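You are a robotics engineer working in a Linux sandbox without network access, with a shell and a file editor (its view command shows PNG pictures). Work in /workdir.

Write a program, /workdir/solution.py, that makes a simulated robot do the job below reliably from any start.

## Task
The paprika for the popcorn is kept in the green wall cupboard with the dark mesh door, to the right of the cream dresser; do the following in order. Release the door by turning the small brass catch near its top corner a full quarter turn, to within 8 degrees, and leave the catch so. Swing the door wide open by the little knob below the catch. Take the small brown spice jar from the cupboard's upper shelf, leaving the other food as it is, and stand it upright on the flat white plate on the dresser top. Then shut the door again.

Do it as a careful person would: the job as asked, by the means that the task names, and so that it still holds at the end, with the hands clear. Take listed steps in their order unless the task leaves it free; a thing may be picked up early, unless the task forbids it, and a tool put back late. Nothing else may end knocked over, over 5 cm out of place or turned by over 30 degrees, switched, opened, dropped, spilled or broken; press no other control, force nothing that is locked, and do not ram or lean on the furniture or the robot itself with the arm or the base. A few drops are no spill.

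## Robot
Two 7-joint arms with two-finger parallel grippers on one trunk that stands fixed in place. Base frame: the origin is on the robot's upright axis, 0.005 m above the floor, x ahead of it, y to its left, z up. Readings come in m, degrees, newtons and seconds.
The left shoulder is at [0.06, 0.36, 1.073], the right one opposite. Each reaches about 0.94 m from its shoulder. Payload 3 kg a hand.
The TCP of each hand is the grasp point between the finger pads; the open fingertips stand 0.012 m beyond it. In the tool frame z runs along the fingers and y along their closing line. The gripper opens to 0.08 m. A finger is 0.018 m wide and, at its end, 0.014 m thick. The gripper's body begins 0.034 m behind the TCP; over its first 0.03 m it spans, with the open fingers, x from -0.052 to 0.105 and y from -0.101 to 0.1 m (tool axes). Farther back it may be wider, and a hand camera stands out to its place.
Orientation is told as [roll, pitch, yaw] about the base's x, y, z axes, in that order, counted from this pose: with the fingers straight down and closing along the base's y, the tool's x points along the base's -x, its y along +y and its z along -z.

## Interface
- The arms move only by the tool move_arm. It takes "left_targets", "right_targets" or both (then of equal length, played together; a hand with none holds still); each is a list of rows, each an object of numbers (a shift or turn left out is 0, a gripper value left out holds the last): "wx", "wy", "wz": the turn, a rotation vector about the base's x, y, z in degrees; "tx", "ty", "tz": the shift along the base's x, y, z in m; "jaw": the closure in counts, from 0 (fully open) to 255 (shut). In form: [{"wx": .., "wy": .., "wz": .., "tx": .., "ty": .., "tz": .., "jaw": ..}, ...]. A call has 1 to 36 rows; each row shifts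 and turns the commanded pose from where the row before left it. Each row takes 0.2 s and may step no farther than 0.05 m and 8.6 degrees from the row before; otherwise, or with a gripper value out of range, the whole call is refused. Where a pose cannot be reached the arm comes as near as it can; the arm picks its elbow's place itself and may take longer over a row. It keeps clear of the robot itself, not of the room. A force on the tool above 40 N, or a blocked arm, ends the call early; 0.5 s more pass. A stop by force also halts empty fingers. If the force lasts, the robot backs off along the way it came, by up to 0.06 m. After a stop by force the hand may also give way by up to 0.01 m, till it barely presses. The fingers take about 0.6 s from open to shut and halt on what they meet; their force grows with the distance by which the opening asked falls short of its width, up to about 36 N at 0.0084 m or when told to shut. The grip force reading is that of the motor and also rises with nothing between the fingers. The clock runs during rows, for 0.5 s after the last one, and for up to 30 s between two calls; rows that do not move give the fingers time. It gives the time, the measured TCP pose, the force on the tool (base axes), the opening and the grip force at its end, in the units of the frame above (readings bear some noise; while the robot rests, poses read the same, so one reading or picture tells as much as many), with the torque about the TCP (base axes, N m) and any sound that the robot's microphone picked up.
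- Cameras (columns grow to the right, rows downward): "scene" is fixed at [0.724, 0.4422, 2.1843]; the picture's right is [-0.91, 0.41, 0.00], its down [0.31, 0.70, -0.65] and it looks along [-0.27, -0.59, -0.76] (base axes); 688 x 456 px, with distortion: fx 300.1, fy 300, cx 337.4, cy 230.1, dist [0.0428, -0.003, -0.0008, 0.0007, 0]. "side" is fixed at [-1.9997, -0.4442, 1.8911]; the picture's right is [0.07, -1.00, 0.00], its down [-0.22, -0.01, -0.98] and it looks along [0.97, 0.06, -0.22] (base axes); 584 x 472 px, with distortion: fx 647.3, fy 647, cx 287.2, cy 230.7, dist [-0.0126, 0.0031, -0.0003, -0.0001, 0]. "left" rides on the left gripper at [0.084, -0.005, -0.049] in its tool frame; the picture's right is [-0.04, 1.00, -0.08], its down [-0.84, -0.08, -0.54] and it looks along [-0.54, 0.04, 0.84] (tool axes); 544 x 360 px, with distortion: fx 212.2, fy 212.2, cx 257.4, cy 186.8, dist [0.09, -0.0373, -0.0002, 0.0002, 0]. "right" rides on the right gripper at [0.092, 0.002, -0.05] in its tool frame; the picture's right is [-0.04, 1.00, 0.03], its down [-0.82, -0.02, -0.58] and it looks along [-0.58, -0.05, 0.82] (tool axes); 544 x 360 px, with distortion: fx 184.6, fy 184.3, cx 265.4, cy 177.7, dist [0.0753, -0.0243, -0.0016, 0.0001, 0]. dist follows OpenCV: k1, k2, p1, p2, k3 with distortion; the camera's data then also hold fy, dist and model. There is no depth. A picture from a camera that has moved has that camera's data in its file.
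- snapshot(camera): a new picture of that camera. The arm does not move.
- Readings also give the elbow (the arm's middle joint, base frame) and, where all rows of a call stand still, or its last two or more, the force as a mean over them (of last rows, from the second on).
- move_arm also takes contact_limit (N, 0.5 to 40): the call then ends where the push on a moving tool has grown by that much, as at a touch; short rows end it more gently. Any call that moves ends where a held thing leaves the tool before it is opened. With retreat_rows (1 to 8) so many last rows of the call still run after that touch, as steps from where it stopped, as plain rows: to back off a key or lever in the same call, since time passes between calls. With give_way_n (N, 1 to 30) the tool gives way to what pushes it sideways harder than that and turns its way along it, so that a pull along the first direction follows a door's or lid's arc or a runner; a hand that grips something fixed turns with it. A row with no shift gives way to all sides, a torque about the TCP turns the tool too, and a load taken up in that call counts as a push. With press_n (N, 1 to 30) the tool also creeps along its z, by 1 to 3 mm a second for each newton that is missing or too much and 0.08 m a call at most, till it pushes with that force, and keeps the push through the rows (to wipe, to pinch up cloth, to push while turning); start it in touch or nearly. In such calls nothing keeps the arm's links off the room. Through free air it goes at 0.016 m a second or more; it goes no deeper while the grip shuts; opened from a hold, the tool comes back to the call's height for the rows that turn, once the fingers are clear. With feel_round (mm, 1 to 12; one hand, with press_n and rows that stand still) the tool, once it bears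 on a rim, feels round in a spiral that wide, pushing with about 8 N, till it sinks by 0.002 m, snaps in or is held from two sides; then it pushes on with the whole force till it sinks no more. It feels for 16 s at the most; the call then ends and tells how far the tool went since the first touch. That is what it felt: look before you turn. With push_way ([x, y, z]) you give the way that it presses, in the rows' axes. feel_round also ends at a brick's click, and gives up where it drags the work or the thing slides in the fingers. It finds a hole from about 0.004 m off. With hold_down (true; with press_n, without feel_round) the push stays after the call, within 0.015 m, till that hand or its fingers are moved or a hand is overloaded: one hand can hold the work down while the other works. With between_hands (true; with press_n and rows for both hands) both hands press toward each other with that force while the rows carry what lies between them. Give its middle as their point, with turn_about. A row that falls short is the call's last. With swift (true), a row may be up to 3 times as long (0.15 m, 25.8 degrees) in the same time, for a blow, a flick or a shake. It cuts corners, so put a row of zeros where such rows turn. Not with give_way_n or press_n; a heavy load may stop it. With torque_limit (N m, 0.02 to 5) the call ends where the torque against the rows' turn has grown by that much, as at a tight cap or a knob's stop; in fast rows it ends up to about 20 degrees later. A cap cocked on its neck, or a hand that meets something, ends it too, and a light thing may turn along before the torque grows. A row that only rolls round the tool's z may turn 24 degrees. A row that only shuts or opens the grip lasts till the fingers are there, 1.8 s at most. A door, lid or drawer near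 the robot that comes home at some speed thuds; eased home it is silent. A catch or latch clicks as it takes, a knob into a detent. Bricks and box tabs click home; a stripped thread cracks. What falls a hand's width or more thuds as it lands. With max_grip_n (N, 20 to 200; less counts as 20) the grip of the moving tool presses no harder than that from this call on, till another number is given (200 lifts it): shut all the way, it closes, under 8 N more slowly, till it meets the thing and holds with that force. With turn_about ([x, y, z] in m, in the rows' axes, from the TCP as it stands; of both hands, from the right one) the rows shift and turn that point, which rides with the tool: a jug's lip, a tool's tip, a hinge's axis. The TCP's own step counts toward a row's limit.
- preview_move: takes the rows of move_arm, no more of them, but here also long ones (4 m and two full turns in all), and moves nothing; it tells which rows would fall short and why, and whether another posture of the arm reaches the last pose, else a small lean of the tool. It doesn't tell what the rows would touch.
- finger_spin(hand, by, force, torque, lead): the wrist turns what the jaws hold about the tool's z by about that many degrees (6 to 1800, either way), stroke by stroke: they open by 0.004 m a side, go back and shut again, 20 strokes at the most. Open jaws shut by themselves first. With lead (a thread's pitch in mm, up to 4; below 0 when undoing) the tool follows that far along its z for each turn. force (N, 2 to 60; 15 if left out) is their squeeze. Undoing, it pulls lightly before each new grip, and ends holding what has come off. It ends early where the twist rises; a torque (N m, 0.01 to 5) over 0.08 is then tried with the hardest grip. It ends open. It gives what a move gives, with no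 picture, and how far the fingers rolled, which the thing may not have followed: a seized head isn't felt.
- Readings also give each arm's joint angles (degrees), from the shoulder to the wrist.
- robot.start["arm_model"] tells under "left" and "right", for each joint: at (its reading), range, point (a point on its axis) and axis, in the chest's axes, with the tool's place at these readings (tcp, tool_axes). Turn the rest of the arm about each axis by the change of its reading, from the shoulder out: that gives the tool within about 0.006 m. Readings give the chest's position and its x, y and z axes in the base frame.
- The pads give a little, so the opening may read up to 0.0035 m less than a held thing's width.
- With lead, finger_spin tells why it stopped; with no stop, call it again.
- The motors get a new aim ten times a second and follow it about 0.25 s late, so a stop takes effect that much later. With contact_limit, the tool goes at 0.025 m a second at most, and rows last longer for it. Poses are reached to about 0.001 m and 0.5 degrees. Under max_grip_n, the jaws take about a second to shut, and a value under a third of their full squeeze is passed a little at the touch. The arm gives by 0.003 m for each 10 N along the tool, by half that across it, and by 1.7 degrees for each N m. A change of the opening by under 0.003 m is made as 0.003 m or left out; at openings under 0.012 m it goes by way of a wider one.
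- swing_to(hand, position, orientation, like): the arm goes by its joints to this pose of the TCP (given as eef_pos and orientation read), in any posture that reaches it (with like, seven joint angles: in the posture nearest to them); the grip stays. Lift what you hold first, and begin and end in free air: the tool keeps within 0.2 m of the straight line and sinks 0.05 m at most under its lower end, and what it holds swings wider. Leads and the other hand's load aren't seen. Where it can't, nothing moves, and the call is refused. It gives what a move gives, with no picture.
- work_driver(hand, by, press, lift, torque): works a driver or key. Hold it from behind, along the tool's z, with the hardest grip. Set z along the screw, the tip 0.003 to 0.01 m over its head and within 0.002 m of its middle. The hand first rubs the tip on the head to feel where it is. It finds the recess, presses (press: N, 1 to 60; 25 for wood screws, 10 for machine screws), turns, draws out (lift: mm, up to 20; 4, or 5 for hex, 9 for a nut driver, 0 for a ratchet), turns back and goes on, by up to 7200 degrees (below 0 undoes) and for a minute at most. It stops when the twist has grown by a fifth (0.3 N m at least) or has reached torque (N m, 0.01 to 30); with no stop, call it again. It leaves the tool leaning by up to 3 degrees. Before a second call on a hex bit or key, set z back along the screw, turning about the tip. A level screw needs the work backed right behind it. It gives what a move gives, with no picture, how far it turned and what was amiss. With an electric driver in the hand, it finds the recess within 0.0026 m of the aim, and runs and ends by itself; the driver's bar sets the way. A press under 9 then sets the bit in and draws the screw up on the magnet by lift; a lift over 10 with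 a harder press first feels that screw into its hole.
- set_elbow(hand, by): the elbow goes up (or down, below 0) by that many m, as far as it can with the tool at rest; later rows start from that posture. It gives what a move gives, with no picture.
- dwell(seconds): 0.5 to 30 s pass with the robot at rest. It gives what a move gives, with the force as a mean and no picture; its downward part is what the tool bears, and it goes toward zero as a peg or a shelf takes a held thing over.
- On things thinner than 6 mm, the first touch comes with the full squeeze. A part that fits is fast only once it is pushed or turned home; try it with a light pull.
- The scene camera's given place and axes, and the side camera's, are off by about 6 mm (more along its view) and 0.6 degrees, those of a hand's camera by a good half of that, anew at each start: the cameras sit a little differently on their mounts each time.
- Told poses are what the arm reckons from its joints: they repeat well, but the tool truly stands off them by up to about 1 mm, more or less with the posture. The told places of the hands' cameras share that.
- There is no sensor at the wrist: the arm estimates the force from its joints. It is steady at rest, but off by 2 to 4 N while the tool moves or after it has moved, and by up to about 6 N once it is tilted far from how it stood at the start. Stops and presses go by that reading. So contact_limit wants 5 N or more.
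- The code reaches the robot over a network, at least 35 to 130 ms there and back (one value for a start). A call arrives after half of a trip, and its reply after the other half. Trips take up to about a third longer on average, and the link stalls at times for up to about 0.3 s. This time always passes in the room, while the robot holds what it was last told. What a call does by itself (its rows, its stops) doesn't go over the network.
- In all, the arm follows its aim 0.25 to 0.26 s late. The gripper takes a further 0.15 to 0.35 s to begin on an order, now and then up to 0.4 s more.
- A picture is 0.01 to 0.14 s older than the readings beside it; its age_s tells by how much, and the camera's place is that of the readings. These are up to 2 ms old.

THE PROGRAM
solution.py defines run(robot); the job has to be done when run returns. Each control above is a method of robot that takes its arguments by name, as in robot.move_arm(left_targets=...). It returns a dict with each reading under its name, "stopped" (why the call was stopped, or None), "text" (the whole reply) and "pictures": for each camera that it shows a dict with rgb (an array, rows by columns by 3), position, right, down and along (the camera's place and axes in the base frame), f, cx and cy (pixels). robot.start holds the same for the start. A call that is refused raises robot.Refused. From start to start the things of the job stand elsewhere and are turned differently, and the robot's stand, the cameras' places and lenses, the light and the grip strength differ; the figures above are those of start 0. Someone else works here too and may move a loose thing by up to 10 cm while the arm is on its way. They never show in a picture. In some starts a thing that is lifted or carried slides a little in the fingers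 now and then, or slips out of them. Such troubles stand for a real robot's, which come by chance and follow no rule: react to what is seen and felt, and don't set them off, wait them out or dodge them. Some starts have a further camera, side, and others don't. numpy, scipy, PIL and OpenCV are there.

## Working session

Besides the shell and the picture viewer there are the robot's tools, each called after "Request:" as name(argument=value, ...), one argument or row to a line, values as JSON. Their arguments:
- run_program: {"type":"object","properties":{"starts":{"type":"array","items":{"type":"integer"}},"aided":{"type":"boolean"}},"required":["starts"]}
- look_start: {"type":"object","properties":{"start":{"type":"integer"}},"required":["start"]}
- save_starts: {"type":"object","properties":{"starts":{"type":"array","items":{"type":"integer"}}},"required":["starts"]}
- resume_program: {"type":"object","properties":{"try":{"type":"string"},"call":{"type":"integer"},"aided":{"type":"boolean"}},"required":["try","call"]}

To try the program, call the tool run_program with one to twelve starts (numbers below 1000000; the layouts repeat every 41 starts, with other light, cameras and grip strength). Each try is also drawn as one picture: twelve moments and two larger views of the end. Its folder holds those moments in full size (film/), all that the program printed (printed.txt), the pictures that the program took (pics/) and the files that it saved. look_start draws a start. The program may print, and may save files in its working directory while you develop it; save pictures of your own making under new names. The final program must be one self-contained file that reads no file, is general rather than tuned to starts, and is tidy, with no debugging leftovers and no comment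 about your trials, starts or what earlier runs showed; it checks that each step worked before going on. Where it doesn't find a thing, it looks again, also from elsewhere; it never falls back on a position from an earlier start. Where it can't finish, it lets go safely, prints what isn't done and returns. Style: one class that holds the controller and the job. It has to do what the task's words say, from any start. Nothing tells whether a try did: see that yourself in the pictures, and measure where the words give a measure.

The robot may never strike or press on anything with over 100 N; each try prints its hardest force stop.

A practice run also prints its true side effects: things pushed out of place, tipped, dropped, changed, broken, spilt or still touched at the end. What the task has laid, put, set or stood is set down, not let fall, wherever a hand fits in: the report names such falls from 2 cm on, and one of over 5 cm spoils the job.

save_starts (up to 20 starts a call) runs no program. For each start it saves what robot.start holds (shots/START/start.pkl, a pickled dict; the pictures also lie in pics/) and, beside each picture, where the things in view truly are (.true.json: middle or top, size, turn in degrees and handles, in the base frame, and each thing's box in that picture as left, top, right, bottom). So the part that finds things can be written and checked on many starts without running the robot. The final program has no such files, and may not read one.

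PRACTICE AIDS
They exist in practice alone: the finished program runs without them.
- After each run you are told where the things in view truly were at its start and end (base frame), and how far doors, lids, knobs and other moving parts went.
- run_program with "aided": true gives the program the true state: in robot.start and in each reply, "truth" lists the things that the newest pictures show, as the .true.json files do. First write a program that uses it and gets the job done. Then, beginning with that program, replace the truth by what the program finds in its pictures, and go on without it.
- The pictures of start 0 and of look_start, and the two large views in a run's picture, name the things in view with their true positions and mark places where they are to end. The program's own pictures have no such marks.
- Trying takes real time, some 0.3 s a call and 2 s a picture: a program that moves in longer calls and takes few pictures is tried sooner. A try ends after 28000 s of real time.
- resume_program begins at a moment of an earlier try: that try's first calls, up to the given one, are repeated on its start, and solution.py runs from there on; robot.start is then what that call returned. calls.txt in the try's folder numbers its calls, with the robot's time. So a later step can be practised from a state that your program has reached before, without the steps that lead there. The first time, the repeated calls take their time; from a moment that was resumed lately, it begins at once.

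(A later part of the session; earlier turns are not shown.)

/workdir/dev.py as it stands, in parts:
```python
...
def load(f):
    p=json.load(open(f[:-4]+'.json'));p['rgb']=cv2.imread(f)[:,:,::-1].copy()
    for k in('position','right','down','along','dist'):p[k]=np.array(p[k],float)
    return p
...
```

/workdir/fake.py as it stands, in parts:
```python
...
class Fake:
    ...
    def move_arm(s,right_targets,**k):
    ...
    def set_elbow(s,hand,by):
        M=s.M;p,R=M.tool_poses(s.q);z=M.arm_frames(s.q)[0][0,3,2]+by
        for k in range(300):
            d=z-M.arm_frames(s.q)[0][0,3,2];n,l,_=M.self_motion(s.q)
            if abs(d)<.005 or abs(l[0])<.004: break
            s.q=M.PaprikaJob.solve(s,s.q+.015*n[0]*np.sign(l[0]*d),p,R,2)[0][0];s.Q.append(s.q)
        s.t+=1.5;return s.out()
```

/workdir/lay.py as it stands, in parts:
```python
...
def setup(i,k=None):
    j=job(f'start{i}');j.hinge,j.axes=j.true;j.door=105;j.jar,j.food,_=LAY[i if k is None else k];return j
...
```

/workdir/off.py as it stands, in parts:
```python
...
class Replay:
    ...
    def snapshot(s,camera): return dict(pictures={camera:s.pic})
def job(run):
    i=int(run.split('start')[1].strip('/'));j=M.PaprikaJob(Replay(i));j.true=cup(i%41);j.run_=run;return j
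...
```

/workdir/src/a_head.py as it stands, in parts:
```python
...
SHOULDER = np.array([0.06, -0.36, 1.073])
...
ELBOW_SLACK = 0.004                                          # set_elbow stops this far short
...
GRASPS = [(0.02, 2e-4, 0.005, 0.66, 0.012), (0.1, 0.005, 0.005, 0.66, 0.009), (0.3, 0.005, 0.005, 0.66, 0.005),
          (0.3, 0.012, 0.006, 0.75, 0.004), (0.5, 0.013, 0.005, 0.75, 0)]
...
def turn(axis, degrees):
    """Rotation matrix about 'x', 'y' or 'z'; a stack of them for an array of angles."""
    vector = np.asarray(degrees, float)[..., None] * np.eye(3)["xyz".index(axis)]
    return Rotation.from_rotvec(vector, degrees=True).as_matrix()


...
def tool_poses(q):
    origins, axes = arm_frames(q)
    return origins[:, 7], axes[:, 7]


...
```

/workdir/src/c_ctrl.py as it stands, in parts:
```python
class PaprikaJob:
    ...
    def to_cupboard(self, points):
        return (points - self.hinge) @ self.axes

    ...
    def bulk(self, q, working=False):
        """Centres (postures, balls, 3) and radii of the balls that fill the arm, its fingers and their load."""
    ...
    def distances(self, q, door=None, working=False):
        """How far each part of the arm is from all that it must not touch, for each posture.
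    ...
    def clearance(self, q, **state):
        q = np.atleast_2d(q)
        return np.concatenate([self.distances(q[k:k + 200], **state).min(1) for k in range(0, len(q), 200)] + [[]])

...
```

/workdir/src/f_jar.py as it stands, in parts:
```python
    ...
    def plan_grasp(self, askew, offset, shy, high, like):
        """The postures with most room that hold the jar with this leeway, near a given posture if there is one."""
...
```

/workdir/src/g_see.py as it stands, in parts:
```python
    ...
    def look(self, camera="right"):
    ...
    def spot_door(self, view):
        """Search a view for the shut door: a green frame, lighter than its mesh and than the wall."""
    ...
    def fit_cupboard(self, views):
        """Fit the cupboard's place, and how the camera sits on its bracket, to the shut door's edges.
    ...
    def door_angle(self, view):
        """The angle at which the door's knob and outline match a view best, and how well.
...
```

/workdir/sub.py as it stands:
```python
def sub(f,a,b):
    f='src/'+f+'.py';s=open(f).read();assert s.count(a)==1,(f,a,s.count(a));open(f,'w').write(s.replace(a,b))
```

```bash
cd /workdir && export OMP_NUM_THREADS=1 OPENBLAS_NUM_THREADS=1 && cat > q26.py <<'E'
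from lay import *
for i in map(int,sys.argv[1:]):
  j=setup(i);print(i,j.jar,'shoulder',j.to_cupboard(SHOULDER))
  for s in (GRASPS[2][:4],GRASPS[4][:4],(0.5,.013,.012,.9)):
    q=max(j.plan_grasp(*s,None)[:6],key=lambda q:j.clearance(q)[0])
    d=j.distances(q)[0];P,r=j.bulk(q);P=j.to_cupboard(P[0]);fr=np.r_[j.ball_frame,[8]*60];B=np.vstack([j.balls,np.zeros((60,4))])
    print('  ',s,d.min().round(4),np.degrees(q).round(),'z',(j.axes.T@tool_poses(q)[1][0])[:,2],'x',(j.axes.T@tool_poses(q)[1][0])[:,0])
    for k in np.argsort(d)[:6]:
      if d[k]<d.min()+.005: print('      ',f'{d[k]:.4f}',*(('f',fr[k],B[k],P[k]) if k<len(P) else (['self','q1','q2','q3','q4','q5','q6','q7','stretch','up'][k-len(P)],)))
print(np.degrees([j.low,j.high]))
E
(python q26.py 3 13 > o1.txt &  python q26.py 9 > o2.txt; wait); cat o1.txt o2.txt
```

```text
3 [ 0.153 -0.25   0.021  0.078] shoulder [-0.24   0.473 -0.125]
   (0.3, 0.005, 0.005, 0.66) -0.0335 [ 152.  -68.   62.   50.  108.   55. -177.] z [ 0.345 -0.882 -0.321] x [-0.184 -0.399  0.898]
       -0.0335 f 5 [0.    0.    0.01  0.049] [ 0.078 -0.033  0.243]
       -0.0328 f 2 [0.083 0.01  0.    0.056] [-0.029  0.269  0.019]
       -0.0310 f 3 [0.    0.    0.01  0.056] [-0.031  0.28   0.035]
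       -0.0297 f 2 [ 0.062  0.008 -0.018  0.056] [-0.032  0.293  0.005]
       -0.0292 f 5 [ 0.     0.    -0.007  0.049] [ 0.094 -0.028  0.248]
   (0.5, 0.013, 0.005, 0.75) -0.0324 [ -83.   53.   82.   33.  -77.   52. -141.] z [ 0.458 -0.79  -0.408] x [-0.18  -0.532  0.828]
       -0.0324 f 5 [0.    0.    0.01  0.049] [ 0.028 -0.068  0.269]
       -0.0317 f 4 [ 0.     0.045 -0.18   0.048] [-0.038  0.081  0.175]
       -0.0315 f 5 [ 0.     0.    -0.007  0.049] [ 0.041 -0.058  0.265]
       -0.0304 f 4 [0.    0.083 0.    0.051] [ 0.101 -0.015  0.248]
       -0.0283 f 4 [ 0.012  0.07  -0.15   0.029] [0.001 0.069 0.173]
       -0.0278 f 4 [-0.012  0.07  -0.15   0.029] [-0.002  0.081  0.193]
   (0.5, 0.013, 0.012, 0.9) -0.0275 [ 154.  -69.   60.   52.  114.   59. -187.] z [ 0.434 -0.835 -0.339] x [-0.06  -0.402  0.914]
       -0.0275 f 5 [0.    0.    0.01  0.049] [ 0.077 -0.025  0.25 ]
       -0.0264 f 2 [0.083 0.01  0.    0.056] [-0.024  0.275  0.02 ]
       -0.0245 f 3 [0.    0.    0.01  0.056] [-0.025  0.286  0.036]
       -0.0238 f 2 [ 0.062  0.008 -0.018  0.056] [-0.028  0.298  0.005]
       -0.0228 f 2 [0.083 0.062 0.    0.056] [-0.021  0.244 -0.022]
13 [ 0.055 -0.174  0.022  0.081] shoulder [-0.267  0.463 -0.134]
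   (0.3, 0.005, 0.005, 0.66) -0.0073 [  -5.   67. -113.   60.   13.   55. -145.] z [-0.617 -0.787  0.007] x [ 0.24  -0.18   0.954]
       -0.0073 f 7 [-0.009  0.089 -0.046  0.013] [ 0.02  -0.082  0.3  ]
       -0.0070 f 4 [0.    0.055 0.    0.051] [0.16  0.012 0.183]
       -0.0050 f 5 [ 0.     0.    -0.025  0.049] [0.145 0.024 0.207]
       -0.0049 f 4 [0.    0.083 0.    0.051] [0.173 0.001 0.161]
       -0.0047 f 7 [ 0.    -0.082 -0.08   0.024] [ 0.172 -0.158  0.257]
       -0.0045 f 3 [0.    0.    0.062 0.056] [-0.025  0.363  0.071]
   (0.5, 0.013, 0.005, 0.75) -0.0058 [  -3.   66. -112.   63.   15.   50. -108.] z [-0.546 -0.838  0.003] x [-0.313  0.208  0.927]
       -0.0058 f 4 [0.    0.055 0.    0.051] [0.154 0.014 0.183]
       -0.0052 f 7 [ 0.009  0.089 -0.046  0.013] [ 0.021 -0.092  0.257]
       -0.0039 f 5 [ 0.     0.    -0.025  0.049] [0.138 0.025 0.206]
       -0.0029 f 3 [0.    0.    0.062 0.056] [-0.025  0.369  0.074]
       -0.0027 f 4 [0.    0.083 0.    0.051] [0.169 0.004 0.162]
       -0.0018 f 7 [-0.041  0.011 -0.071  0.013] [ 0.111 -0.12   0.24 ]
   (0.5, 0.013, 0.012, 0.9) -0.0016 [  -2.   67. -113.   65.   15.   49. -108.] z [-0.535 -0.845  0.005] x [-0.313  0.204  0.927]
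       -0.0016 f 4 [0.    0.055 0.    0.051] [0.156 0.021 0.185]
       -0.0006 f 7 [ 0.009  0.089 -0.046  0.013] [ 0.024 -0.086  0.26 ]
       0.0017 f 3 [0.    0.    0.062 0.056] [-0.022  0.376  0.073]
       0.0022 f 4 [0.    0.083 0.    0.051] [0.171 0.011 0.163]
       0.0024 f 5 [ 0.     0.    -0.025  0.049] [0.139 0.031 0.208]
       0.0026 f 7 [-0.041  0.011 -0.071  0.013] [ 0.114 -0.114  0.242]
[[-164.  -99. -164.    6. -164.  -33. -209.]
 [ 164.   99.  164.  174.  164.  179.  119.]]
9 [ 0.15  -0.244  0.019  0.072] shoulder [-0.255  0.431 -0.118]
   (0.3, 0.005, 0.005, 0.66) -0.0139 [ -12.   72. -124.   62.  105.   63. -175.] z [ 0.296 -0.874 -0.386] x [-0.191 -0.45   0.872]
       -0.0139 f 5 [0.    0.    0.01  0.049] [ 0.082 -0.024  0.263]
       -0.0121 f 2 [ 0.062  0.008 -0.018  0.056] [-0.014  0.29   0.002]
       -0.0118 f 2 [ 0.041  0.005 -0.037  0.056] [-0.021  0.312 -0.013]
       -0.0105 f 2 [0.083 0.01  0.    0.056] [-0.006  0.267  0.017]
       -0.0100 f 5 [ 0.     0.    -0.007  0.049] [ 0.099 -0.02   0.267]
       -0.0099 f 2 [ 0.067  0.051 -0.019  0.056] [-0.014  0.26  -0.029]
   (0.5, 0.013, 0.005, 0.75) -0.0123 [ -12.   72. -125.   62.  100.   62. -160.] z [ 0.225 -0.898 -0.377] x [-0.402 -0.438  0.804]
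       -0.0123 f 5 [0.    0.    0.01  0.049] [ 0.085 -0.02   0.265]
       -0.0109 f 2 [ 0.062  0.008 -0.018  0.056] [-0.013  0.291  0.002]
       -0.0106 f 2 [ 0.041  0.005 -0.037  0.056] [-0.02   0.313 -0.013]
       -0.0095 f 5 [ 0.     0.    -0.007  0.049] [ 0.102 -0.017  0.267]
       -0.0091 f 2 [0.083 0.01  0.    0.056] [-0.005  0.269  0.017]
       -0.0089 f 2 [ 0.067  0.051 -0.019  0.056] [-0.013  0.261 -0.029]
   (0.5, 0.013, 0.012, 0.9) -0.0085 [ -11.   73. -126.   63.   99.   63. -158.] z [ 0.198 -0.902 -0.384] x [-0.413 -0.432  0.802]
       -0.0085 f 5 [0.    0.    0.01  0.049] [ 0.089 -0.012  0.268]
       -0.0069 f 2 [ 0.062  0.008 -0.018  0.056] [-0.009  0.294 -0.   ]
       -0.0066 f 2 [ 0.041  0.005 -0.037  0.056] [-0.018  0.316 -0.016]
       -0.0058 f 5 [ 0.     0.    -0.007  0.049] [ 0.106 -0.009  0.27 ]
       -0.0053 f 2 [ 0.067  0.051 -0.019  0.056] [-0.01   0.263 -0.03 ]
       -0.0050 f 2 [ 0.051  0.039 -0.037  0.056] [-0.021  0.287 -0.036]
[[-164.  -99. -164.    6. -164.  -33. -209.]
 [ 164.   99.  164.  174.  164.  179.  119.]]
```

```bash
cd /workdir && head -c 1500 runs/031_start131/calls.txt; ls runs/031_start131 runs/031_start131/pics | head -80; grep -l leant -r runs/*/calls.txt runs/*/printed.txt; grep -h -E 'stopped|heard' runs/025_start7/calls.txt | head
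```

```text
1 1.8 s move_arm
2 7.1 s move_arm
3 7.3 s snapshot
4 11.0 s move_arm
5 11.1 s snapshot
6 13.4 s move_arm
7 22.6 s move_arm
8 24.9 s move_arm
9 25.1 s snapshot
10 28.2 s move_arm
11 29.9 s move_arm
12 36.0 s move_arm
13 38.4 s move_arm
14 39.7 s move_arm
15 39.8 s snapshot
16 42.0 s move_arm
17 54.3 s move_arm
18 59.9 s move_arm
19 64.4 s move_arm
20 64.6 s snapshot
21 69.2 s move_arm
22 70.8 s move_arm
23 73.3 s move_arm
24 75.7 s move_arm
25 78.2 s move_arm
26 80.6 s move_arm
27 82.8 s move_arm
28 85.2 s move_arm
29 88.1 s move_arm
30 90.2 s move_arm
31 91.4 s move_arm
32 91.5 s snapshot
33 94.4 s move_arm
34 100.5 s move_arm
35 101.6 s set_elbow
36 107.1 s move_arm
37 112.6 s move_arm
38 114.7 s move_arm
39 115.7 s set_elbow
40 118.6 s move_arm
41 119.5 s move_arm
42 119.6 s snapshot
43 121.3 s move_arm
44 121.5 s snapshot
45 132.0 s move_arm
46 137.5 s move_arm
47 143.0 s move_arm
48 148.5 s move_arm
49 154.0 s move_arm
50 162.2 s move_arm
51 165.0 s move_arm
52 166.3 s set_elbow
53 167.2 s move_arm
54 168.4 s set_elbow
55 169.9 s set_elbow
56 172.8 s move_arm
57 174.2 s move_arm
58 175.2 s set_elbow
59 175.4 s snapshot
60 178.2 s move_arm
61 179.2 s set_elbow
62 181.4 s move_arm
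63 182.4 s set_elbow
64 183.7 s move_arm
65 184.0 s snapshot
66 186.0 s move_arm
67 186.2 s snapshot
68 189.7 s move_arm
69 191.7 s move_arm
70 192.8 s move_arm
71 194.4 s move_arm
72 196.4 s move_arm
73 197.5 s set_elbow
74 201.2 s move_arm
75 202.2 s set_elbow
76 204.4 s move_arm
77 205.5 s set_runs/031_start131:
calls.txt
film
film.png
log.pkl
pics
printed.txt
snap00V.pkl
snap01V.pkl
snap02C.pkl
snap03C.pkl
snap04A.pkl
snap05A.pkl
snap06S.pkl
snap07S.pkl
snap08J.pkl
snap09J.pkl
snap10J.pkl
snap11P.pkl
snap12P.pkl
snap13H.pkl
snap14P.pkl
snap15P.pkl
snap16E.pkl
snap17A.pkl
snap18A.pkl
snap19W.pkl
solution.py

runs/031_start131/pics:
000_left.json
000_left.png
000_right.json
000_right.png
000_scene.json
000_scene.png
000_side.json
000_side.png
004_right.json
004_right.png
006_right.json
006_right.png
012_right.json
012_right.png
020_right.json
020_right.png
028_right.json
028_right.png
044_right.json
044_right.png
058_right.json
058_right.png
061_right.json
061_right.png
081_right.json
081_right.png
088_right.json
088_right.png
090_right.json
090_right.png
104_left.json
104_left.png
111_left.json
111_left.png
112_right.json
112_right.png
115_left.json
115_left.png
118_left.json
118_left.png
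121_right.json
121_right.png
142_right.json
142_right.png
156_right.json
156_right.png
162_right.json
162_right.png
runs/018_start17/printed.txt
runs/020_start18/printed.txt
runs/023_start60/printed.txt
runs/025_start60/printed.txt
```

```bash
cd /workdir && grep -h leant runs/*/printed.txt | sed 's/.* g0\.[0-9]*//' | head -12; grep -h -E 'stopped|heard' runs/0[123]*/printed.txt | sed 's/.* g0\.[0-9]* \[[^]]*\]//; s/[0-9.]\+/N/g' | sort | uniq -c | sort -rn | cut -c1-260 | head -30; python - <<'E'
import pickle
for r in ('025_start60','023_start60','018_start17'):
    print(r,[a['stopped'] for n,k,a in pickle.load(open(f'runs/{r}/log.pkl','rb')) if a['stopped']])
E
```

```text
 [90.0, 105.0] the right forearm leant on something, up to 45 N hardest press of base, trunk or arm so far: 42 N stops so far: 1 stopped in row 5 (right hand): the arm was blocked (forearm on something outside); the commanded pose is now the measured one
 [90.0, 105.0] the right forearm leant on something, up to 19 N hardest press of base, trunk or arm so far: 42 N stops so far: 1
 [90.0, 105.0] the right forearm leant on something, up to 25 N hardest press of base, trunk or arm so far: 42 N stops so far: 1
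 [90.0, 105.0] the right forearm leant on something, up to 31 N hardest press of base, trunk or arm so far: 42 N stops so far: 1
 [90.0, 105.0] the right forearm leant on something, up to 45 N hardest press of base, trunk or arm so far: 44 N stops so far: 2 stopped in row 2 (right hand): the arm was blocked (forearm on something outside); the commanded pose is now the measured one
 [90.0, 105.0] the right forearm leant on something, up to 45 N hardest press of base, trunk or arm so far: 45 N stops so far: 3 stopped in row 2 (right hand): the arm was blocked (forearm on something outside); the commanded pose is now the measured one
 [90.0, 105.0] the right forearm leant on something, up to 58 N hardest press of base, trunk or arm so far: 57 N stops so far: 3
 [90.0, 104.2] the right forearm leant on something, up to 25 N
 [90.0, 104.2] the right forearm leant on something, up to 25 N stopped in row 22 (right hand): the force on the tool changed by as much as was asked; the commanded pose now lies on the row's line, as far along as the tool got
 [90.0, 104.2] the right forearm leant on something, up to 35 N stops so far: 1 stopped in row 5 (right hand): the arm was blocked (forearm on something outside); the commanded pose is now the measured one
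 [90.0, 104.2] the right forearm leant on something, up to 10 N stops so far: 1
 [90.0, 104.0] the right upper arm leant on something, up to 4 N
    105  stopped in row N (right hand): the force on the tool changed by as much as was asked; the commanded pose now lies on the row's line, as far along as the tool got
     37  heard: click stopped in row N (right hand): the force on the tool changed by as much as was asked; the commanded pose now lies on the row's line, as far along as the tool got
     14  heard: click
      9  stops so far: N stopped in row N (right hand): the force on the tool changed by as much as was asked; the commanded pose now lies on the row's line, as far along as the tool got
      4  hardest press of base, trunk or arm so far: N N stops so far: N stopped in row N (right hand): the force on the tool changed by as much as was asked; the commanded pose now lies on the row's line, as far along as the tool got
      3  the right forearm leant on something, up to N N hardest press of base, trunk or arm so far: N N stops so far: N stopped in row N (right hand): the arm was blocked (forearm on something outside); the commanded pose is now the measured one
      2  stops so far: N, the hardest at N N stopped in row N (right hand): the force on the tool passed its limit at N N (the readings are from after the stop); the commanded pose is now the measured one
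      2  stopped in row N (right hand): the held thing left the tool; the commanded pose is now the measured one
      1  the right forearm leant on something, up to N N stops so far: N stopped in row N (right hand): the arm was blocked (forearm on something outside); the commanded pose is now the measured one
      1  the right forearm leant on something, up to N N stopped in row N (right hand): the force on the tool changed by as much as was asked; the commanded pose now lies on the row's line, as far along as the tool got
      1  stops so far: N stopped in row N (right hand): the arm was blocked (arm near the robot's body); the commanded pose is now the measured one
      1  heard: thud stopped in row N (right hand): the held thing left the tool; the commanded pose is now the measured one
      1  heard: thud
      1  heard: crash stopped in row N (right hand): the held thing left the tool; the commanded pose is now the measured one
      1  heard: click stops so far: N, the hardest at N N stopped in row N (right hand): the force on the tool changed by as much as was asked; the commanded pose now lies on the row's line, as far along as the tool got
      1  heard: click stops so far: N stopped in row N (right hand): the force on the tool changed by as much as was asked; the commanded pose now lies on the row's line, as far along as the tool got
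      1  heard: click hardest press of base, trunk or arm so far: N N stops so far: N stopped in row N (right hand): the force on the tool changed by as much as was asked; the commanded pose now lies on the row's line, as far along as the tool got
025_start60 ["stopped in row 11 (right hand): the force on the tool changed by as much as was asked; the commanded pose now lies on the row's line, as far along as the tool got", 'stopped in row 1 (right hand): the held thing left the tool; the commanded pose is now the measured one', "stopped in row 14 (right hand): the force on the tool changed by as much as was asked; the commanded pose now lies on the row's line, as far along as the tool got"]
023_start60 ["stopped in row 6 (right hand): the force on the tool changed by as much as was asked; the commanded pose now lies on the row's line, as far along as the tool got", "stopped in row 14 (right hand): the force on the tool changed by as much as was asked; the commanded pose now lies on the row's line, as far along as the tool got"]Traceback (most recent call last):
  File "<stdin>", line 3, in <module>
FileNotFoundError: [Errno 2] No such file or directory: 'runs/018_start17/log.pkl'
```

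```bash
cd /workdir && python - <<'E'
from sub import sub
sub('c_ctrl','''    def play(self, poses''','''    def note(self, reading):
        """Keep a reply's readings, and pass on any mishap that it tells of."""
        self.reading = reading
        for line in reading["text"].splitlines():
            if any(words in line for words in MISHAPS):
                print(f"At {reading['time_s']:.0f} s: {line}")

    def play(self, poses''')
sub('c_ctrl','self.reading = self.robot.move_arm(right_targets=rows[first:first + 36], **options)','self.note(self.robot.move_arm(right_targets=rows[first:first + 36], **options))')
sub('c_ctrl','self.reading = self.robot.move_arm(right_targets=[{"jaw": jaw}, {"tx": 0}, {"tx": 0}])','self.note(self.robot.move_arm(right_targets=[{"jaw": jaw}, {"tx": 0}, {"tx": 0}]))')
sub('c_ctrl','self.reading = self.robot.set_elbow(hand="right", by=float(by + ELBOW_SLACK * np.sign(by)))','self.note(self.robot.set_elbow(hand="right", by=float(by + ELBOW_SLACK * np.sign(by))))')
sub('a_head','''FINGERS_DOWN =''','''MISHAPS = "leant on", "was blocked", "passed its limit", "left the tool", "thud", "crash"
FINGERS_DOWN =''')
E
echo 'cat src/a_head.py src/b_pic.py src/c_ctrl.py src/d_route.py src/g_see.py src/e_door.py src/f_jar.py src/z_run.py > solution.py; python chk.py' > fin.sh; sh fin.sh; grep -n 'self.reading =' solution.py; wc -l solution.py; grep -nE 'truth|pickle|open\(' solution.py
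```

```text
undefined set() attrs set() unused ['__init__', 'run', '_'] long []
376:        self.reading = robot.start
413:        self.reading = reading
1461 solution.py
```

Request:
run_program(
  starts=[20,21,22,23,24],
)

```text
start 20: the program ran to its end; ended at 397 s after 138 calls; force stops 0; side effects: none; picture: runs/032_start20/film.png
truly, at the start (base frame, m): meat safe catch middle [0.561, -0.86, 1.508], turned to -0.0 degrees (shut 0.0, open 90.0); meat safe door middle [0.365, -0.874, 1.427], turned to 0.0 degrees (shut 0.0, open 105.0); spice jar middle [0.295, -0.934, 1.475], turned -99.0 degrees; enamel plate middle [0.616, 0.017, 0.878], turned -2.0 degrees; grater crank middle [0.651, 0.396, 0.955], turned to 0.0 degrees (shut 0.0, open 360.0); lard pot middle [0.906, 0.432, 1.445], turned -92.0 degrees; lard pot lid middle [0.906, 0.432, 1.461], turned -92.0 degrees; cheese wheel middle [0.309, -0.998, 1.262], turned 128.0 degrees; sunflower oil bottle middle [0.922, 0.306, 1.564], turned -92.0 degrees; biscuit drawer middle [0.913, 0.625, 1.331], slid to 0.0 (shut 0.0, open 0.121); dry salami middle [0.44, -0.959, 1.458], turned 152.0 degrees
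truly, at the end (base frame, m): meat safe catch middle [0.577, -0.861, 1.523], turned to 90.0 degrees (shut 0.0, open 90.0); meat safe door middle [0.365, -0.874, 1.427], turned to -0.0 degrees (shut 0.0, open 105.0); spice jar middle [0.617, 0.018, 0.911], turned -16.0 degrees; enamel plate middle [0.616, 0.017, 0.878], turned -2.0 degrees; dry salami middle [0.44, -0.959, 1.458], turned 152.0 degrees; grater crank middle [0.651, 0.396, 0.955], turned to 0.0 degrees (shut 0.0, open 360.0); lard pot middle [0.906, 0.432, 1.445], turned -92.0 degrees; lard pot lid middle [0.906, 0.432, 1.461], turned -92.0 degrees; dry salami middle [0.448, -1.055, 1.458], turned 178.0 degrees; ham sandwich middle [0.475, -0.994, 1.241]; sunflower oil bottle middle [0.922, 0.306, 1.564], turned -92.0 degrees; napkin ring drawer middle [0.869, -0.608, 1.324], slid to 0.0 (shut 0.0, open 0.122); tea ball drawer middle [0.865, -0.721, 1.324], slid to 0.0 (shut 0.0, open 0.122); cheese wheel middle [0.309, -0.998, 1.262], turned 128.0 degrees; biscuit drawer middle [0.913, 0.625, 1.331], slid to 0.0 (shut 0.0, open 0.121)
truly, parts that move: meat safe catch turns from 0 (shut) to 90 (open) degrees: -0 at the start, -0 to 90 on the way, 90 at the end; meat safe door turns from 0 (shut) to 105 (open) degrees: 0 at the start, 0 to 105 on the way, -0 at the end; grater crank turns from 0 (shut) to 360 (open) degrees: 0 at the start, 0 to 0 on the way, 0 at the end; biscuit drawer slides from 0 (shut) to 121 (open) mm: 0 at the start, 0 to 0 on the way, 0 at the end; dial scale pan slides from 0 (shut) to 30 (open) mm: 0 at the start, 0 to 0 on the way, 0 at the end; egg cup drawer slides from 0 (shut) to 122 (open) mm: 0 at the start, 0 to 0 on the way, 0 at the end; cake candle drawer slides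 from 0 (shut) to 122 (open) mm: 0 at the start, 0 to 0 on the way, 0 at the end; tea ball drawer slides from 0 (shut) to 122 (open) mm: 0 at the start, 0 to 0 on the way, 0 at the end

start 21: the program ran to its end; ended at 447 s after 170 calls; force stops 0; side effects: none; picture: runs/032_start21/film.png
truly, at the start (base frame, m): meat safe catch middle [0.533, -0.903, 1.51], turned to -0.0 degrees (shut 0.0, open 90.0); meat safe door middle [0.336, -0.901, 1.429], turned to 0.0 degrees (shut 0.0, open 105.0); spice jar middle [0.227, -1.046, 1.478], turned 97.0 degrees; enamel plate middle [0.654, -0.032, 0.88], turned -6.0 degrees; cheese wheel middle [0.26, -0.989, 1.263], turned -133.0 degrees; dry salami middle [0.385, -0.982, 1.459], turned 165.0 degrees; ham sandwich middle [0.437, -1.029, 1.243]; grater crank middle [0.718, 0.343, 0.957], turned to 0.0 degrees (shut 0.0, open 360.0); dry salami middle [0.404, -1.089, 1.459], turned 175.0 degrees; lard pot middle [0.975, 0.359, 1.447], turned -96.0 degrees; lard pot lid middle [0.975, 0.359, 1.463], turned -96.0 degrees
truly, at the end (base frame, m): meat safe catch middle [0.548, -0.904, 1.525], turned to 90.0 degrees (shut 0.0, open 90.0); meat safe door middle [0.336, -0.901, 1.429], turned to -0.0 degrees (shut 0.0, open 105.0); spice jar middle [0.65, -0.038, 0.914], turned 177.0 degrees; enamel plate middle [0.654, -0.032, 0.88], turned -6.0 degrees; dry salami middle [0.385, -0.982, 1.459], turned 165.0 degrees; grater crank middle [0.718, 0.343, 0.957], turned to 0.0 degrees (shut 0.0, open 360.0); ham sandwich middle [0.437, -1.029, 1.243]; dry salami middle [0.404, -1.089, 1.459], turned 175.0 degrees; cheese wheel middle [0.26, -0.989, 1.263], turned -133.0 degrees; napkin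 ring drawer middle [0.859, -0.675, 1.326], slid to 0.0 (shut 0.0, open 0.122); tea ball drawer middle [0.846, -0.787, 1.326], slid to 0.0 (shut 0.0, open 0.122); lard pot middle [0.975, 0.359, 1.447], turned -96.0 degrees; lard pot lid middle [0.975, 0.359, 1.463], turned -96.0 degrees
truly, parts that move: meat safe catch turns from 0 (shut) to 90 (open) degrees: -0 at the start, -0 to 90 on the way, 90 at the end; meat safe door turns from 0 (shut) to 105 (open) degrees: 0 at the start, 0 to 105 on the way, -0 at the end; grater crank turns from 0 (shut) to 360 (open) degrees: 0 at the start, 0 to 0 on the way, 0 at the end; dial scale pan slides from 0 (shut) to 30 (open) mm: 0 at the start, 0 to 0 on the way, 0 at the end; cake candle drawer slides from 0 (shut) to 122 (open) mm: 0 at the start, 0 to 0 on the way, 0 at the end; egg cup drawer slides from 0 (shut) to 122 (open) mm: 0 at the start, 0 to 0 on the way, 0 at the end; tea ball drawer slides from 0 (shut) to 122 (open) mm: 0 at the start, 0 to 0 on the way, 0 at the end; napkin ring drawer slides from 0 (shut) to 122 (open) mm: 0 at the start, 0 to 0 on the way, 0 at the end

start 22: the program ran to its end; ended at 486 s after 175 calls; force stops 0; side effects: none; picture: runs/032_start22/film.png
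truly, at the start (base frame, m): 
truly, at the end (base frame, m): 
truly, parts that move: meat safe catch turns from 0 (shut) to 90 (open) degrees: -0 at the start, -0 to 90 on the way, 90 at the end; meat safe door turns from 0 (shut) to 105 (open) degrees: 0 at the start, 0 to 105 on the way, 69.4 at the end; grater crank turns from 0 (shut) to 360 (open) degrees: 0 at the start, 0 to 0 on the way, 0 at the end; dial scale pan slides from 0 (shut) to 30 (open) mm: 0 at the start, 0 to 0 on the way, 0 at the end; egg cup drawer slides from 0 (shut) to 122 (open) mm: 0 at the start, 0 to 0 on the way, 0 at the end; cake candle drawer slides from 0 (shut) to 122 (open) mm: 0 at the start, 0 to 0 on the way, 0 at the end; napkin ring drawer slides from 0 (shut) to 122 (open) mm: 0 at the start, 0 to 0 on the way, 0 at the end; toothpick drawer slides from 0 (shut) to 122 (open) mm: 0 at the start, 0 to 0 on the way, 0 at the end

start 23: the program ran to its end; ended at 442 s after 172 calls; force stops 0; side effects: none; picture: runs/032_start23/film.png
truly, at the start (base frame, m): meat safe catch middle [0.64, -0.77, 1.496], turned to -0.0 degrees (shut 0.0, open 90.0); meat safe door middle [0.444, -0.782, 1.415], turned to 0.0 degrees (shut 0.0, open 105.0); spice jar middle [0.369, -0.937, 1.464], turned 152.0 degrees; enamel plate middle [0.702, 0.106, 0.866], turned -2.0 degrees; cheese wheel middle [0.395, -0.908, 1.248], turned -150.0 degrees; grater crank middle [0.739, 0.485, 0.943], turned to 0.0 degrees (shut 0.0, open 360.0); sandwich press lid middle [-0.081, -0.744, 0.939], turned to -0.0 degrees (shut 0.0, open 100.0)
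truly, at the end (base frame, m): meat safe catch middle [0.655, -0.771, 1.511], turned to 90.0 degrees (shut 0.0, open 90.0); meat safe door middle [0.444, -0.782, 1.415], turned to 0.0 degrees (shut 0.0, open 105.0); spice jar middle [0.703, 0.112, 0.9], turned -133.0 degrees; enamel plate middle [0.702, 0.106, 0.866], turned -2.0 degrees; dry salami middle [0.565, -0.85, 1.445], turned 170.0 degrees; dry salami middle [0.528, -0.935, 1.445], turned -172.0 degrees; ham sandwich middle [0.553, -0.903, 1.229]; tea ball drawer middle [0.945, -0.634, 1.312], slid to 0.0 (shut 0.0, open 0.122); grater crank middle [0.739, 0.485, 0.943], turned to 0.0 degrees (shut 0.0, open 360.0); cheese wheel middle [0.395, -0.908, 1.248], turned -150.0 degrees; egg cup drawer middle [0.955, -0.408, 1.312], slid to 0.0 (shut 0.0, open 0.122)
truly, parts that move: meat safe catch turns from 0 (shut) to 90 (open) degrees: -0 at the start, -0 to 90 on the way, 90 at the end; meat safe door turns from 0 (shut) to 105 (open) degrees: 0 at the start, 0 to 100.6 on the way, 0 at the end; grater crank turns from 0 (shut) to 360 (open) degrees: 0 at the start, 0 to 0 on the way, 0 at the end; sandwich press lid turns from 0 (shut) to 100 (open) degrees: -0 at the start, -0 to -0 on the way, -0 at the end; napkin ring drawer slides from 0 (shut) to 122 (open) mm: 0 at the start, 0 to 0 on the way, 0 at the end; tea ball drawer slides from 0 (shut) to 122 (open) mm: 0 at the start, 0 to 0 on the way, 0 at the end; egg cup drawer slides from 0 (shut) to 122 (open) mm: 0 at the start, 0 to 0 on the way, 0 at the end; cake candle drawer slides from 0 (shut) to 122 (open) mm: 0 at the start, 0 to 0 on the way, 0 at the end

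start 24: the program ran to its end; ended at 410 s after 154 calls; force stops 0; side effects: none; picture: runs/032_start24/film.png
truly, at the start (base frame, m): meat safe catch middle [0.643, -0.774, 1.508], turned to -0.0 degrees (shut 0.0, open 90.0); meat safe door middle [0.447, -0.792, 1.428], turned to 0.0 degrees (shut 0.0, open 105.0); spice jar middle [0.352, -0.924, 1.477], turned 91.0 degrees; enamel plate middle [0.678, 0.104, 0.878], turned -1.0 degrees; cheese wheel middle [0.395, -0.877, 1.26], turned 120.0 degrees; grater crank middle [0.704, 0.483, 0.956], turned to 0.0 degrees (shut 0.0, open 360.0); sandwich press lid middle [-0.079, -0.769, 0.951], turned to -0.0 degrees (shut 0.0, open 100.0); lard pot middle [0.959, 0.525, 1.446], turned -91.0 degrees; lard pot lid middle [0.959, 0.525, 1.461], turned -91.0 degrees
truly, at the end (base frame, m): meat safe catch middle [0.658, -0.774, 1.524], turned to 90.0 degrees (shut 0.0, open 90.0); meat safe door middle [0.447, -0.792, 1.428], turned to -0.0 degrees (shut 0.0, open 105.0); spice jar middle [0.668, 0.111, 0.913], turned 177.0 degrees; enamel plate middle [0.678, 0.104, 0.878], turned -1.0 degrees; dry salami middle [0.566, -0.85, 1.457], turned 149.0 degrees; grater crank middle [0.704, 0.483, 0.956], turned to 0.0 degrees (shut 0.0, open 360.0); cheese wheel middle [0.395, -0.877, 1.26], turned 120.0 degrees; dry salami middle [0.508, -0.966, 1.457], turned -171.0 degrees; ham sandwich middle [0.56, -0.91, 1.241]; napkin ring drawer middle [0.945, -0.516, 1.324], slid to 0.0 (shut 0.0, open 0.122); tea ball drawer middle [0.943, -0.628, 1.324], slid to 0.0 (shut 0.0, open 0.122); lard pot middle [0.959, 0.525, 1.446], turned -91.0 degrees; lard pot lid middle [0.959, 0.525,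 1.461], turned -91.0 degrees
truly, parts that move: meat safe catch turns from 0 (shut) to 90 (open) degrees: -0 at the start, -0 to 90 on the way, 90 at the end; meat safe door turns from 0 (shut) to 105 (open) degrees: 0 at the start, 0 to 105 on the way, -0 at the end; grater crank turns from 0 (shut) to 360 (open) degrees: 0 at the start, 0 to 0 on the way, 0 at the end; sandwich press lid turns from 0 (shut) to 100 (open) degrees: -0 at the start, -0 to -0 on the way, -0 at the end; dial scale pan slides from 0 (shut) to 30 (open) mm: 0 at the start, 0 to 0 on the way, 0 at the end; tea ball drawer slides from 0 (shut) to 122 (open) mm: 0 at the start, 0 to 0 on the way, 0 at the end; napkin ring drawer slides from 0 (shut) to 122 (open) mm: 0 at the start, 0 to 0 on the way, 0 at the end; calendar weekday dial turns from 0 (shut) to 270 (open) degrees: 226.1 at the start, 226.1 to 226.1 on the way, 226.1 at the end
```

```bash
cd /workdir && tail -n 20 runs/032_*/printed.txt; tail -n 50 runs/032_start22/calls.txt | tr '\n' ';'; ls runs/032_start22/pics | grep png | tr '\n' ' '; ls runs/032_start22/film
```

```text
==> runs/032_start20/printed.txt <==

==> runs/032_start21/printed.txt <==

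==> runs/032_start22/printed.txt <==

==> runs/032_start23/printed.txt <==

==> runs/032_start24/printed.txt <==
126 328.0 s move_arm;127 331.6 s move_arm;128 332.9 s set_elbow;129 333.9 s move_arm;130 336.3 s move_arm;131 337.4 s set_elbow;132 341.1 s move_arm;133 346.5 s move_arm;134 352.0 s move_arm;135 357.4 s move_arm;136 362.8 s move_arm;137 368.3 s move_arm;138 373.7 s move_arm;139 380.2 s move_arm;140 386.0 s move_arm;141 391.4 s move_arm;142 398.2 s move_arm;143 404.9 s move_arm;144 407.7 s move_arm;145 408.8 s set_elbow;146 412.6 s move_arm;147 416.2 s move_arm;148 417.3 s set_elbow;149 418.7 s move_arm;150 424.2 s move_arm;151 429.6 s move_arm;152 435.1 s move_arm;153 438.3 s move_arm;154 439.4 s set_elbow;155 441.6 s move_arm;156 441.7 s snapshot;157 445.3 s move_arm;158 446.9 s move_arm;159 449.3 s move_arm;160 451.7 s move_arm;161 454.1 s move_arm;162 456.3 s move_arm;163 458.5 s move_arm;164 460.7 s move_arm;165 464.4 s move_arm;166 466.4 s move_arm;167 467.6 s move_arm;168 467.7 s snapshot;169 472.9 s move_arm;170 474.1 s set_elbow;171 476.5 s move_arm;172 483.1 s move_arm;173 483.9 s move_arm;174 484.0 s snapshot;175 485.9 s move_arm;000_left.png 000_right.png 000_scene.png 000_side.png 004_right.png 011_right.png 016_right.png 024_right.png 054_right.png 070_right.png 080_right.png 083_right.png 108_right.png 114_right.png 118_right.png 139_left.png 144_left.png 145_right.png 148_left.png 150_left.png 154_right.png 194_right.png 207_right.png 214_right.png 00_0s.png
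01_32s.png
02_50s.png
03_80s.png
04_103s.png
05_134s.png
06_171s.png
07_215s.png
08_269s.png
09_347s.png
10_413s.png
11_486s.png
```

View /workdir/runs/032_start22/film.png

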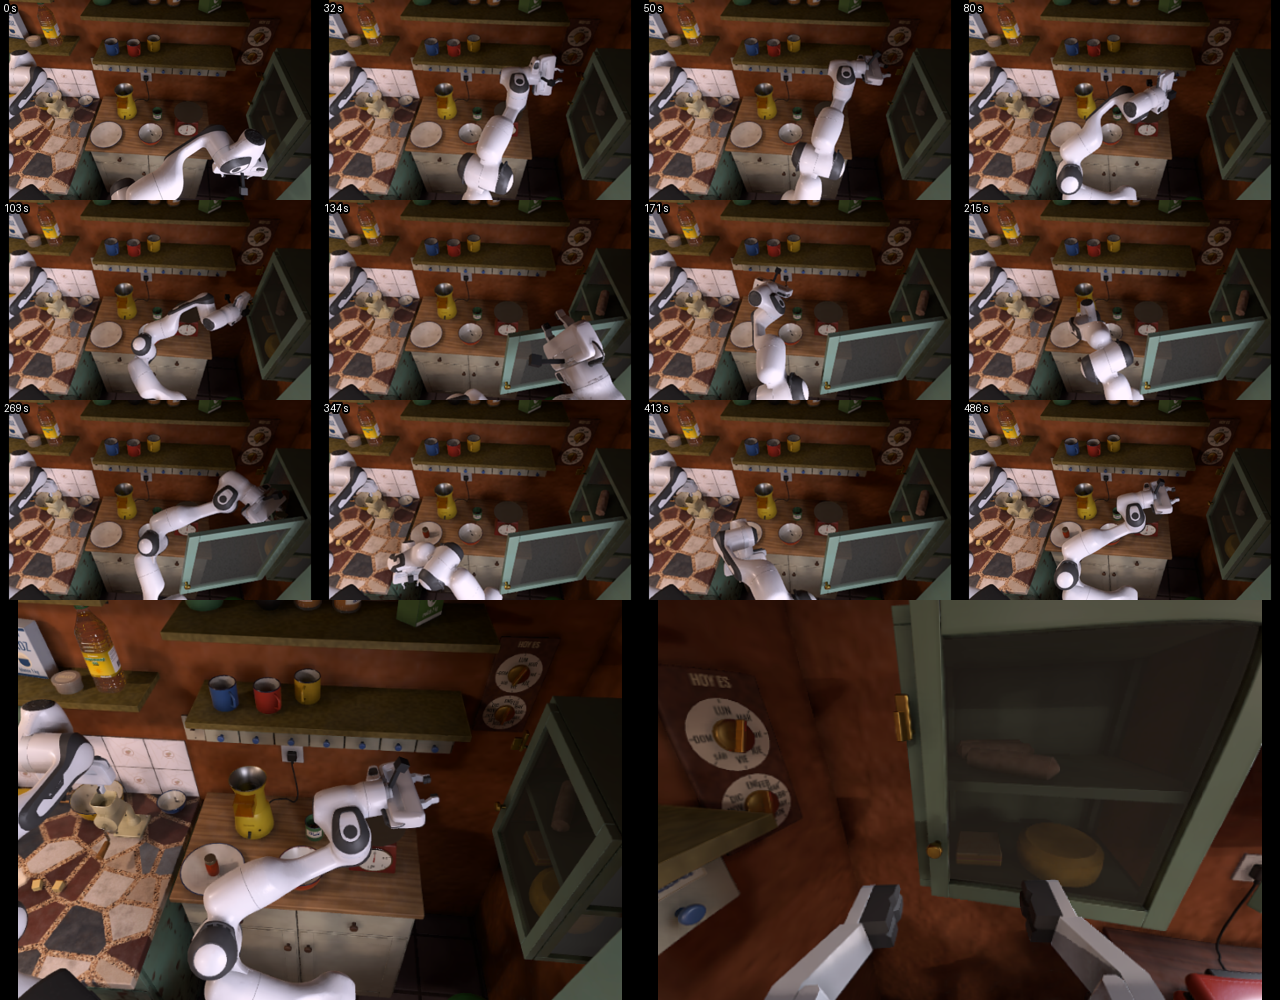

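```bash
cd /workdir && export OMP_NUM_THREADS=1 && cat runs/032_start22/pics/214_right.json | head -c 600; echo; cat > pv.py <<'E'
from off import *
import json
def pic(j,f):
    d=json.load(open(f[:-4]+'.json'));d['rgb']=cv2.imread(f)[:,:,::-1];j.robot.pic=d;v=j.look('right');v.pop('hand');return v
E
python - <<'E'
from pv import *
j=job('start0');r='runs/032_start22/pics/'
vs=[pic(j,r+f) for f in('004_right.png','011_right.png','016_right.png')]
p,s=j.spot_door(vs[0]);j.hinge,j.axes=p[:3],turn('z',p[3]);j.fit_cupboard(vs[:1]);print(j.fit_cupboard(vs))
for f in('054','070','194','207','214'): print(f,j.door_angle(pic(j,r+f+'_right.png')))
a,b=[cv2.imread('runs/032_start22/film/'+f) for f in('00_0s.png','11_486s.png')];w=a.shape[1]
cv2.imwrite('v/a.png',cv2.resize(np.hstack([a[:,int(.72*w):],b[:,int(.72*w):],cv2.absdiff(a,b)[:,int(.72*w):]*3]),None,fx=2,fy=2))
E
```

```text
{"position": [0.5596, -0.6199, 1.5278], "right": [-0.9899, -0.1414, -0.0044], "down": [-0.0501, 0.3792, -0.924], "along": [0.1324, -0.9145, -0.3825], "f": 186.6, "cx": 274.6, "cy": 181.3, "fy": 186.6, "dist": [0.0912, -0.03, 0.0012, 0.0002, 0], "model": "radial", "age_s": 0.021}
0.9778481012658228
054 (np.float64(-0.7), np.float64(0.645561127003423))
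070 (np.float64(105.2), np.float64(0.8841204048465527))
194 (np.float64(104.89999999999999), np.float64(0.893385007525394))
207 (np.float64(-0.4), np.float64(0.6513543078100474))
214 (np.float64(-0.10000000000000009), np.float64(0.6479144628333969))
```

View /workdir/v/a.png

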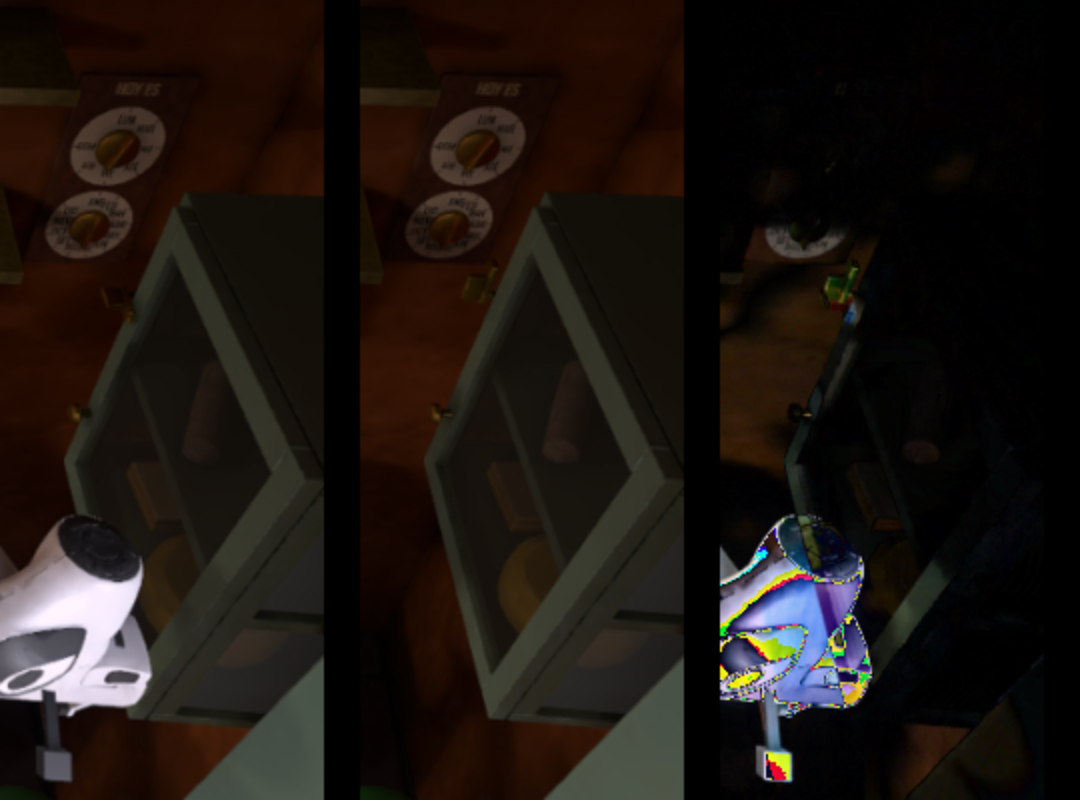

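```bash
cd /workdir && for r in runs/0[123]*; do [ -f $r/calls.txt ] && echo "$r $(tail -n1 $r/calls.txt) $(ls $r/pics | tail -n1)"; done | awk '$2>150 || $3>430' | sed 's/runs.//; s/move_arm//; s/_right.png//' | column -c 200
```

```text
bash: column: command not found
ls: cannot access 'runs/019_start18/pics': No such file or directory
ls: cannot access 'runs/020_start18/pics': No such file or directory
```

```bash
cd /workdir && for r in runs/0[123]*; do [ -f $r/calls.txt ] && echo "$r $(tail -n1 $r/calls.txt) $(ls $r/pics 2>/dev/null| tail -n1)"; done | awk '$2>150 || $3>430' | sed 's/runs.//; s/move_arm//; s/_right.png//' | paste - - -
```

```text
018_start10 266 617.6 s  308	018_start17 167 341.1 s snapshot 203	022_start4 520 822.2 s  006
023_start18 175 383.8 s  209	023_start6 161 421.1 s  198	023_start7 168 426.1 s  204
025_start1 152 430.9 s  189	025_start51 188 423.7 s  224	025_start60 195 468.6 s  231
025_start7 185 427.2 s  220	027_start89 154 406.1 s  189	027_start92 192 437.3 s  229
030_start130 152 331.5 s snapshot 182	030_start87 155 413.5 s  190	030_start90 154 388.7 s  190
031_start130 163 441.9 s  198	031_start134 157 397.0 s  191	032_start21 170 447.0 s  206
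032_start22 175 485.9 s  214	032_start23 172 442.3 s  207	032_start24 154 410.3 s  187
```

```bash
cd /workdir && python - <<'E'
import cv2,glob,numpy as np
for f in sorted(glob.glob('runs/0*/film.png')):
    im=cv2.imread(f)[600:];n=((im[...,0]>240)&(im[...,2]>240)&(im[...,1]<30)).sum()
    try: l=open(f.replace('film.png','calls.txt')).read().split('\n')[-2:]
    except: continue
    l=[x for x in l if x][-1]
    if n<50 or float(l.split()[1])>440: print(f,n,l)
E
cat runs/032_start22/calls.txt | awk '{print $3}' | sort | uniq -c
```

```text
runs/018_start10/film.png 419 266 617.6 s move_arm
runs/022_start4/film.png 7 520 822.2 s move_arm
runs/025_start60/film.png 628 195 468.6 s move_arm
runs/031_start130/film.png 528 163 441.9 s move_arm
runs/032_start21/film.png 389 170 447.0 s move_arm
runs/032_start22/film.png 0 175 485.9 s move_arm
runs/032_start23/film.png 743 172 442.3 s move_arm
    175 s
```

Request:
run_program(
  starts=[22],
)

```text
start 22: the program ran to its end; ended at 455 s after 178 calls; force stops 0; side effects: none; picture: runs/033_start22/film.png
truly, at the start (base frame, m): 
truly, at the end (base frame, m): 
truly, parts that move: meat safe catch turns from 0 (shut) to 90 (open) degrees: -0 at the start, -0 to 90 on the way, 90 at the end; meat safe door turns from 0 (shut) to 105 (open) degrees: 0 at the start, 0 to 105 on the way, 69.4 at the end; grater crank turns from 0 (shut) to 360 (open) degrees: 0 at the start, 0 to 0 on the way, 0 at the end; dial scale pan slides from 0 (shut) to 30 (open) mm: 0 at the start, 0 to 0 on the way, 0 at the end; egg cup drawer slides from 0 (shut) to 122 (open) mm: 0 at the start, 0 to 0 on the way, 0 at the end; cake candle drawer slides from 0 (shut) to 122 (open) mm: 0 at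 the start, 0 to 0 on the way, 0 at the end; napkin ring drawer slides from 0 (shut) to 122 (open) mm: 0 at the start, 0 to 0 on the way, 0 at the end; toothpick drawer slides from 0 (shut) to 122 (open) mm: 0 at the start, 0 to 0 on the way, 0 at the end
```

```bash
cd /workdir && cp solution.py final_v1.py && cat > solution.py <<'E'
def run(robot):
    def show(tag, a):
        print(tag, len(a.get("truth") or []), [(t["name"], t.get("now"), t.get("centre"), t.get("tilt")) for t in a.get("truth") or [] if "safe" in t["name"] or "spice" in t["name"] or "plate" in t["name"]])
    show("start", robot.start)
    for c in ("scene", "side", "left", "right"):
        show(c, robot.snapshot(camera=c))
    show("moved", robot.move_arm(right_targets=[{"ty": 0.02, "tx": -0.02}] * 3))
    for c in ("scene", "right"):
        show(c, robot.snapshot(camera=c))
E
```

```text
(no output)
```

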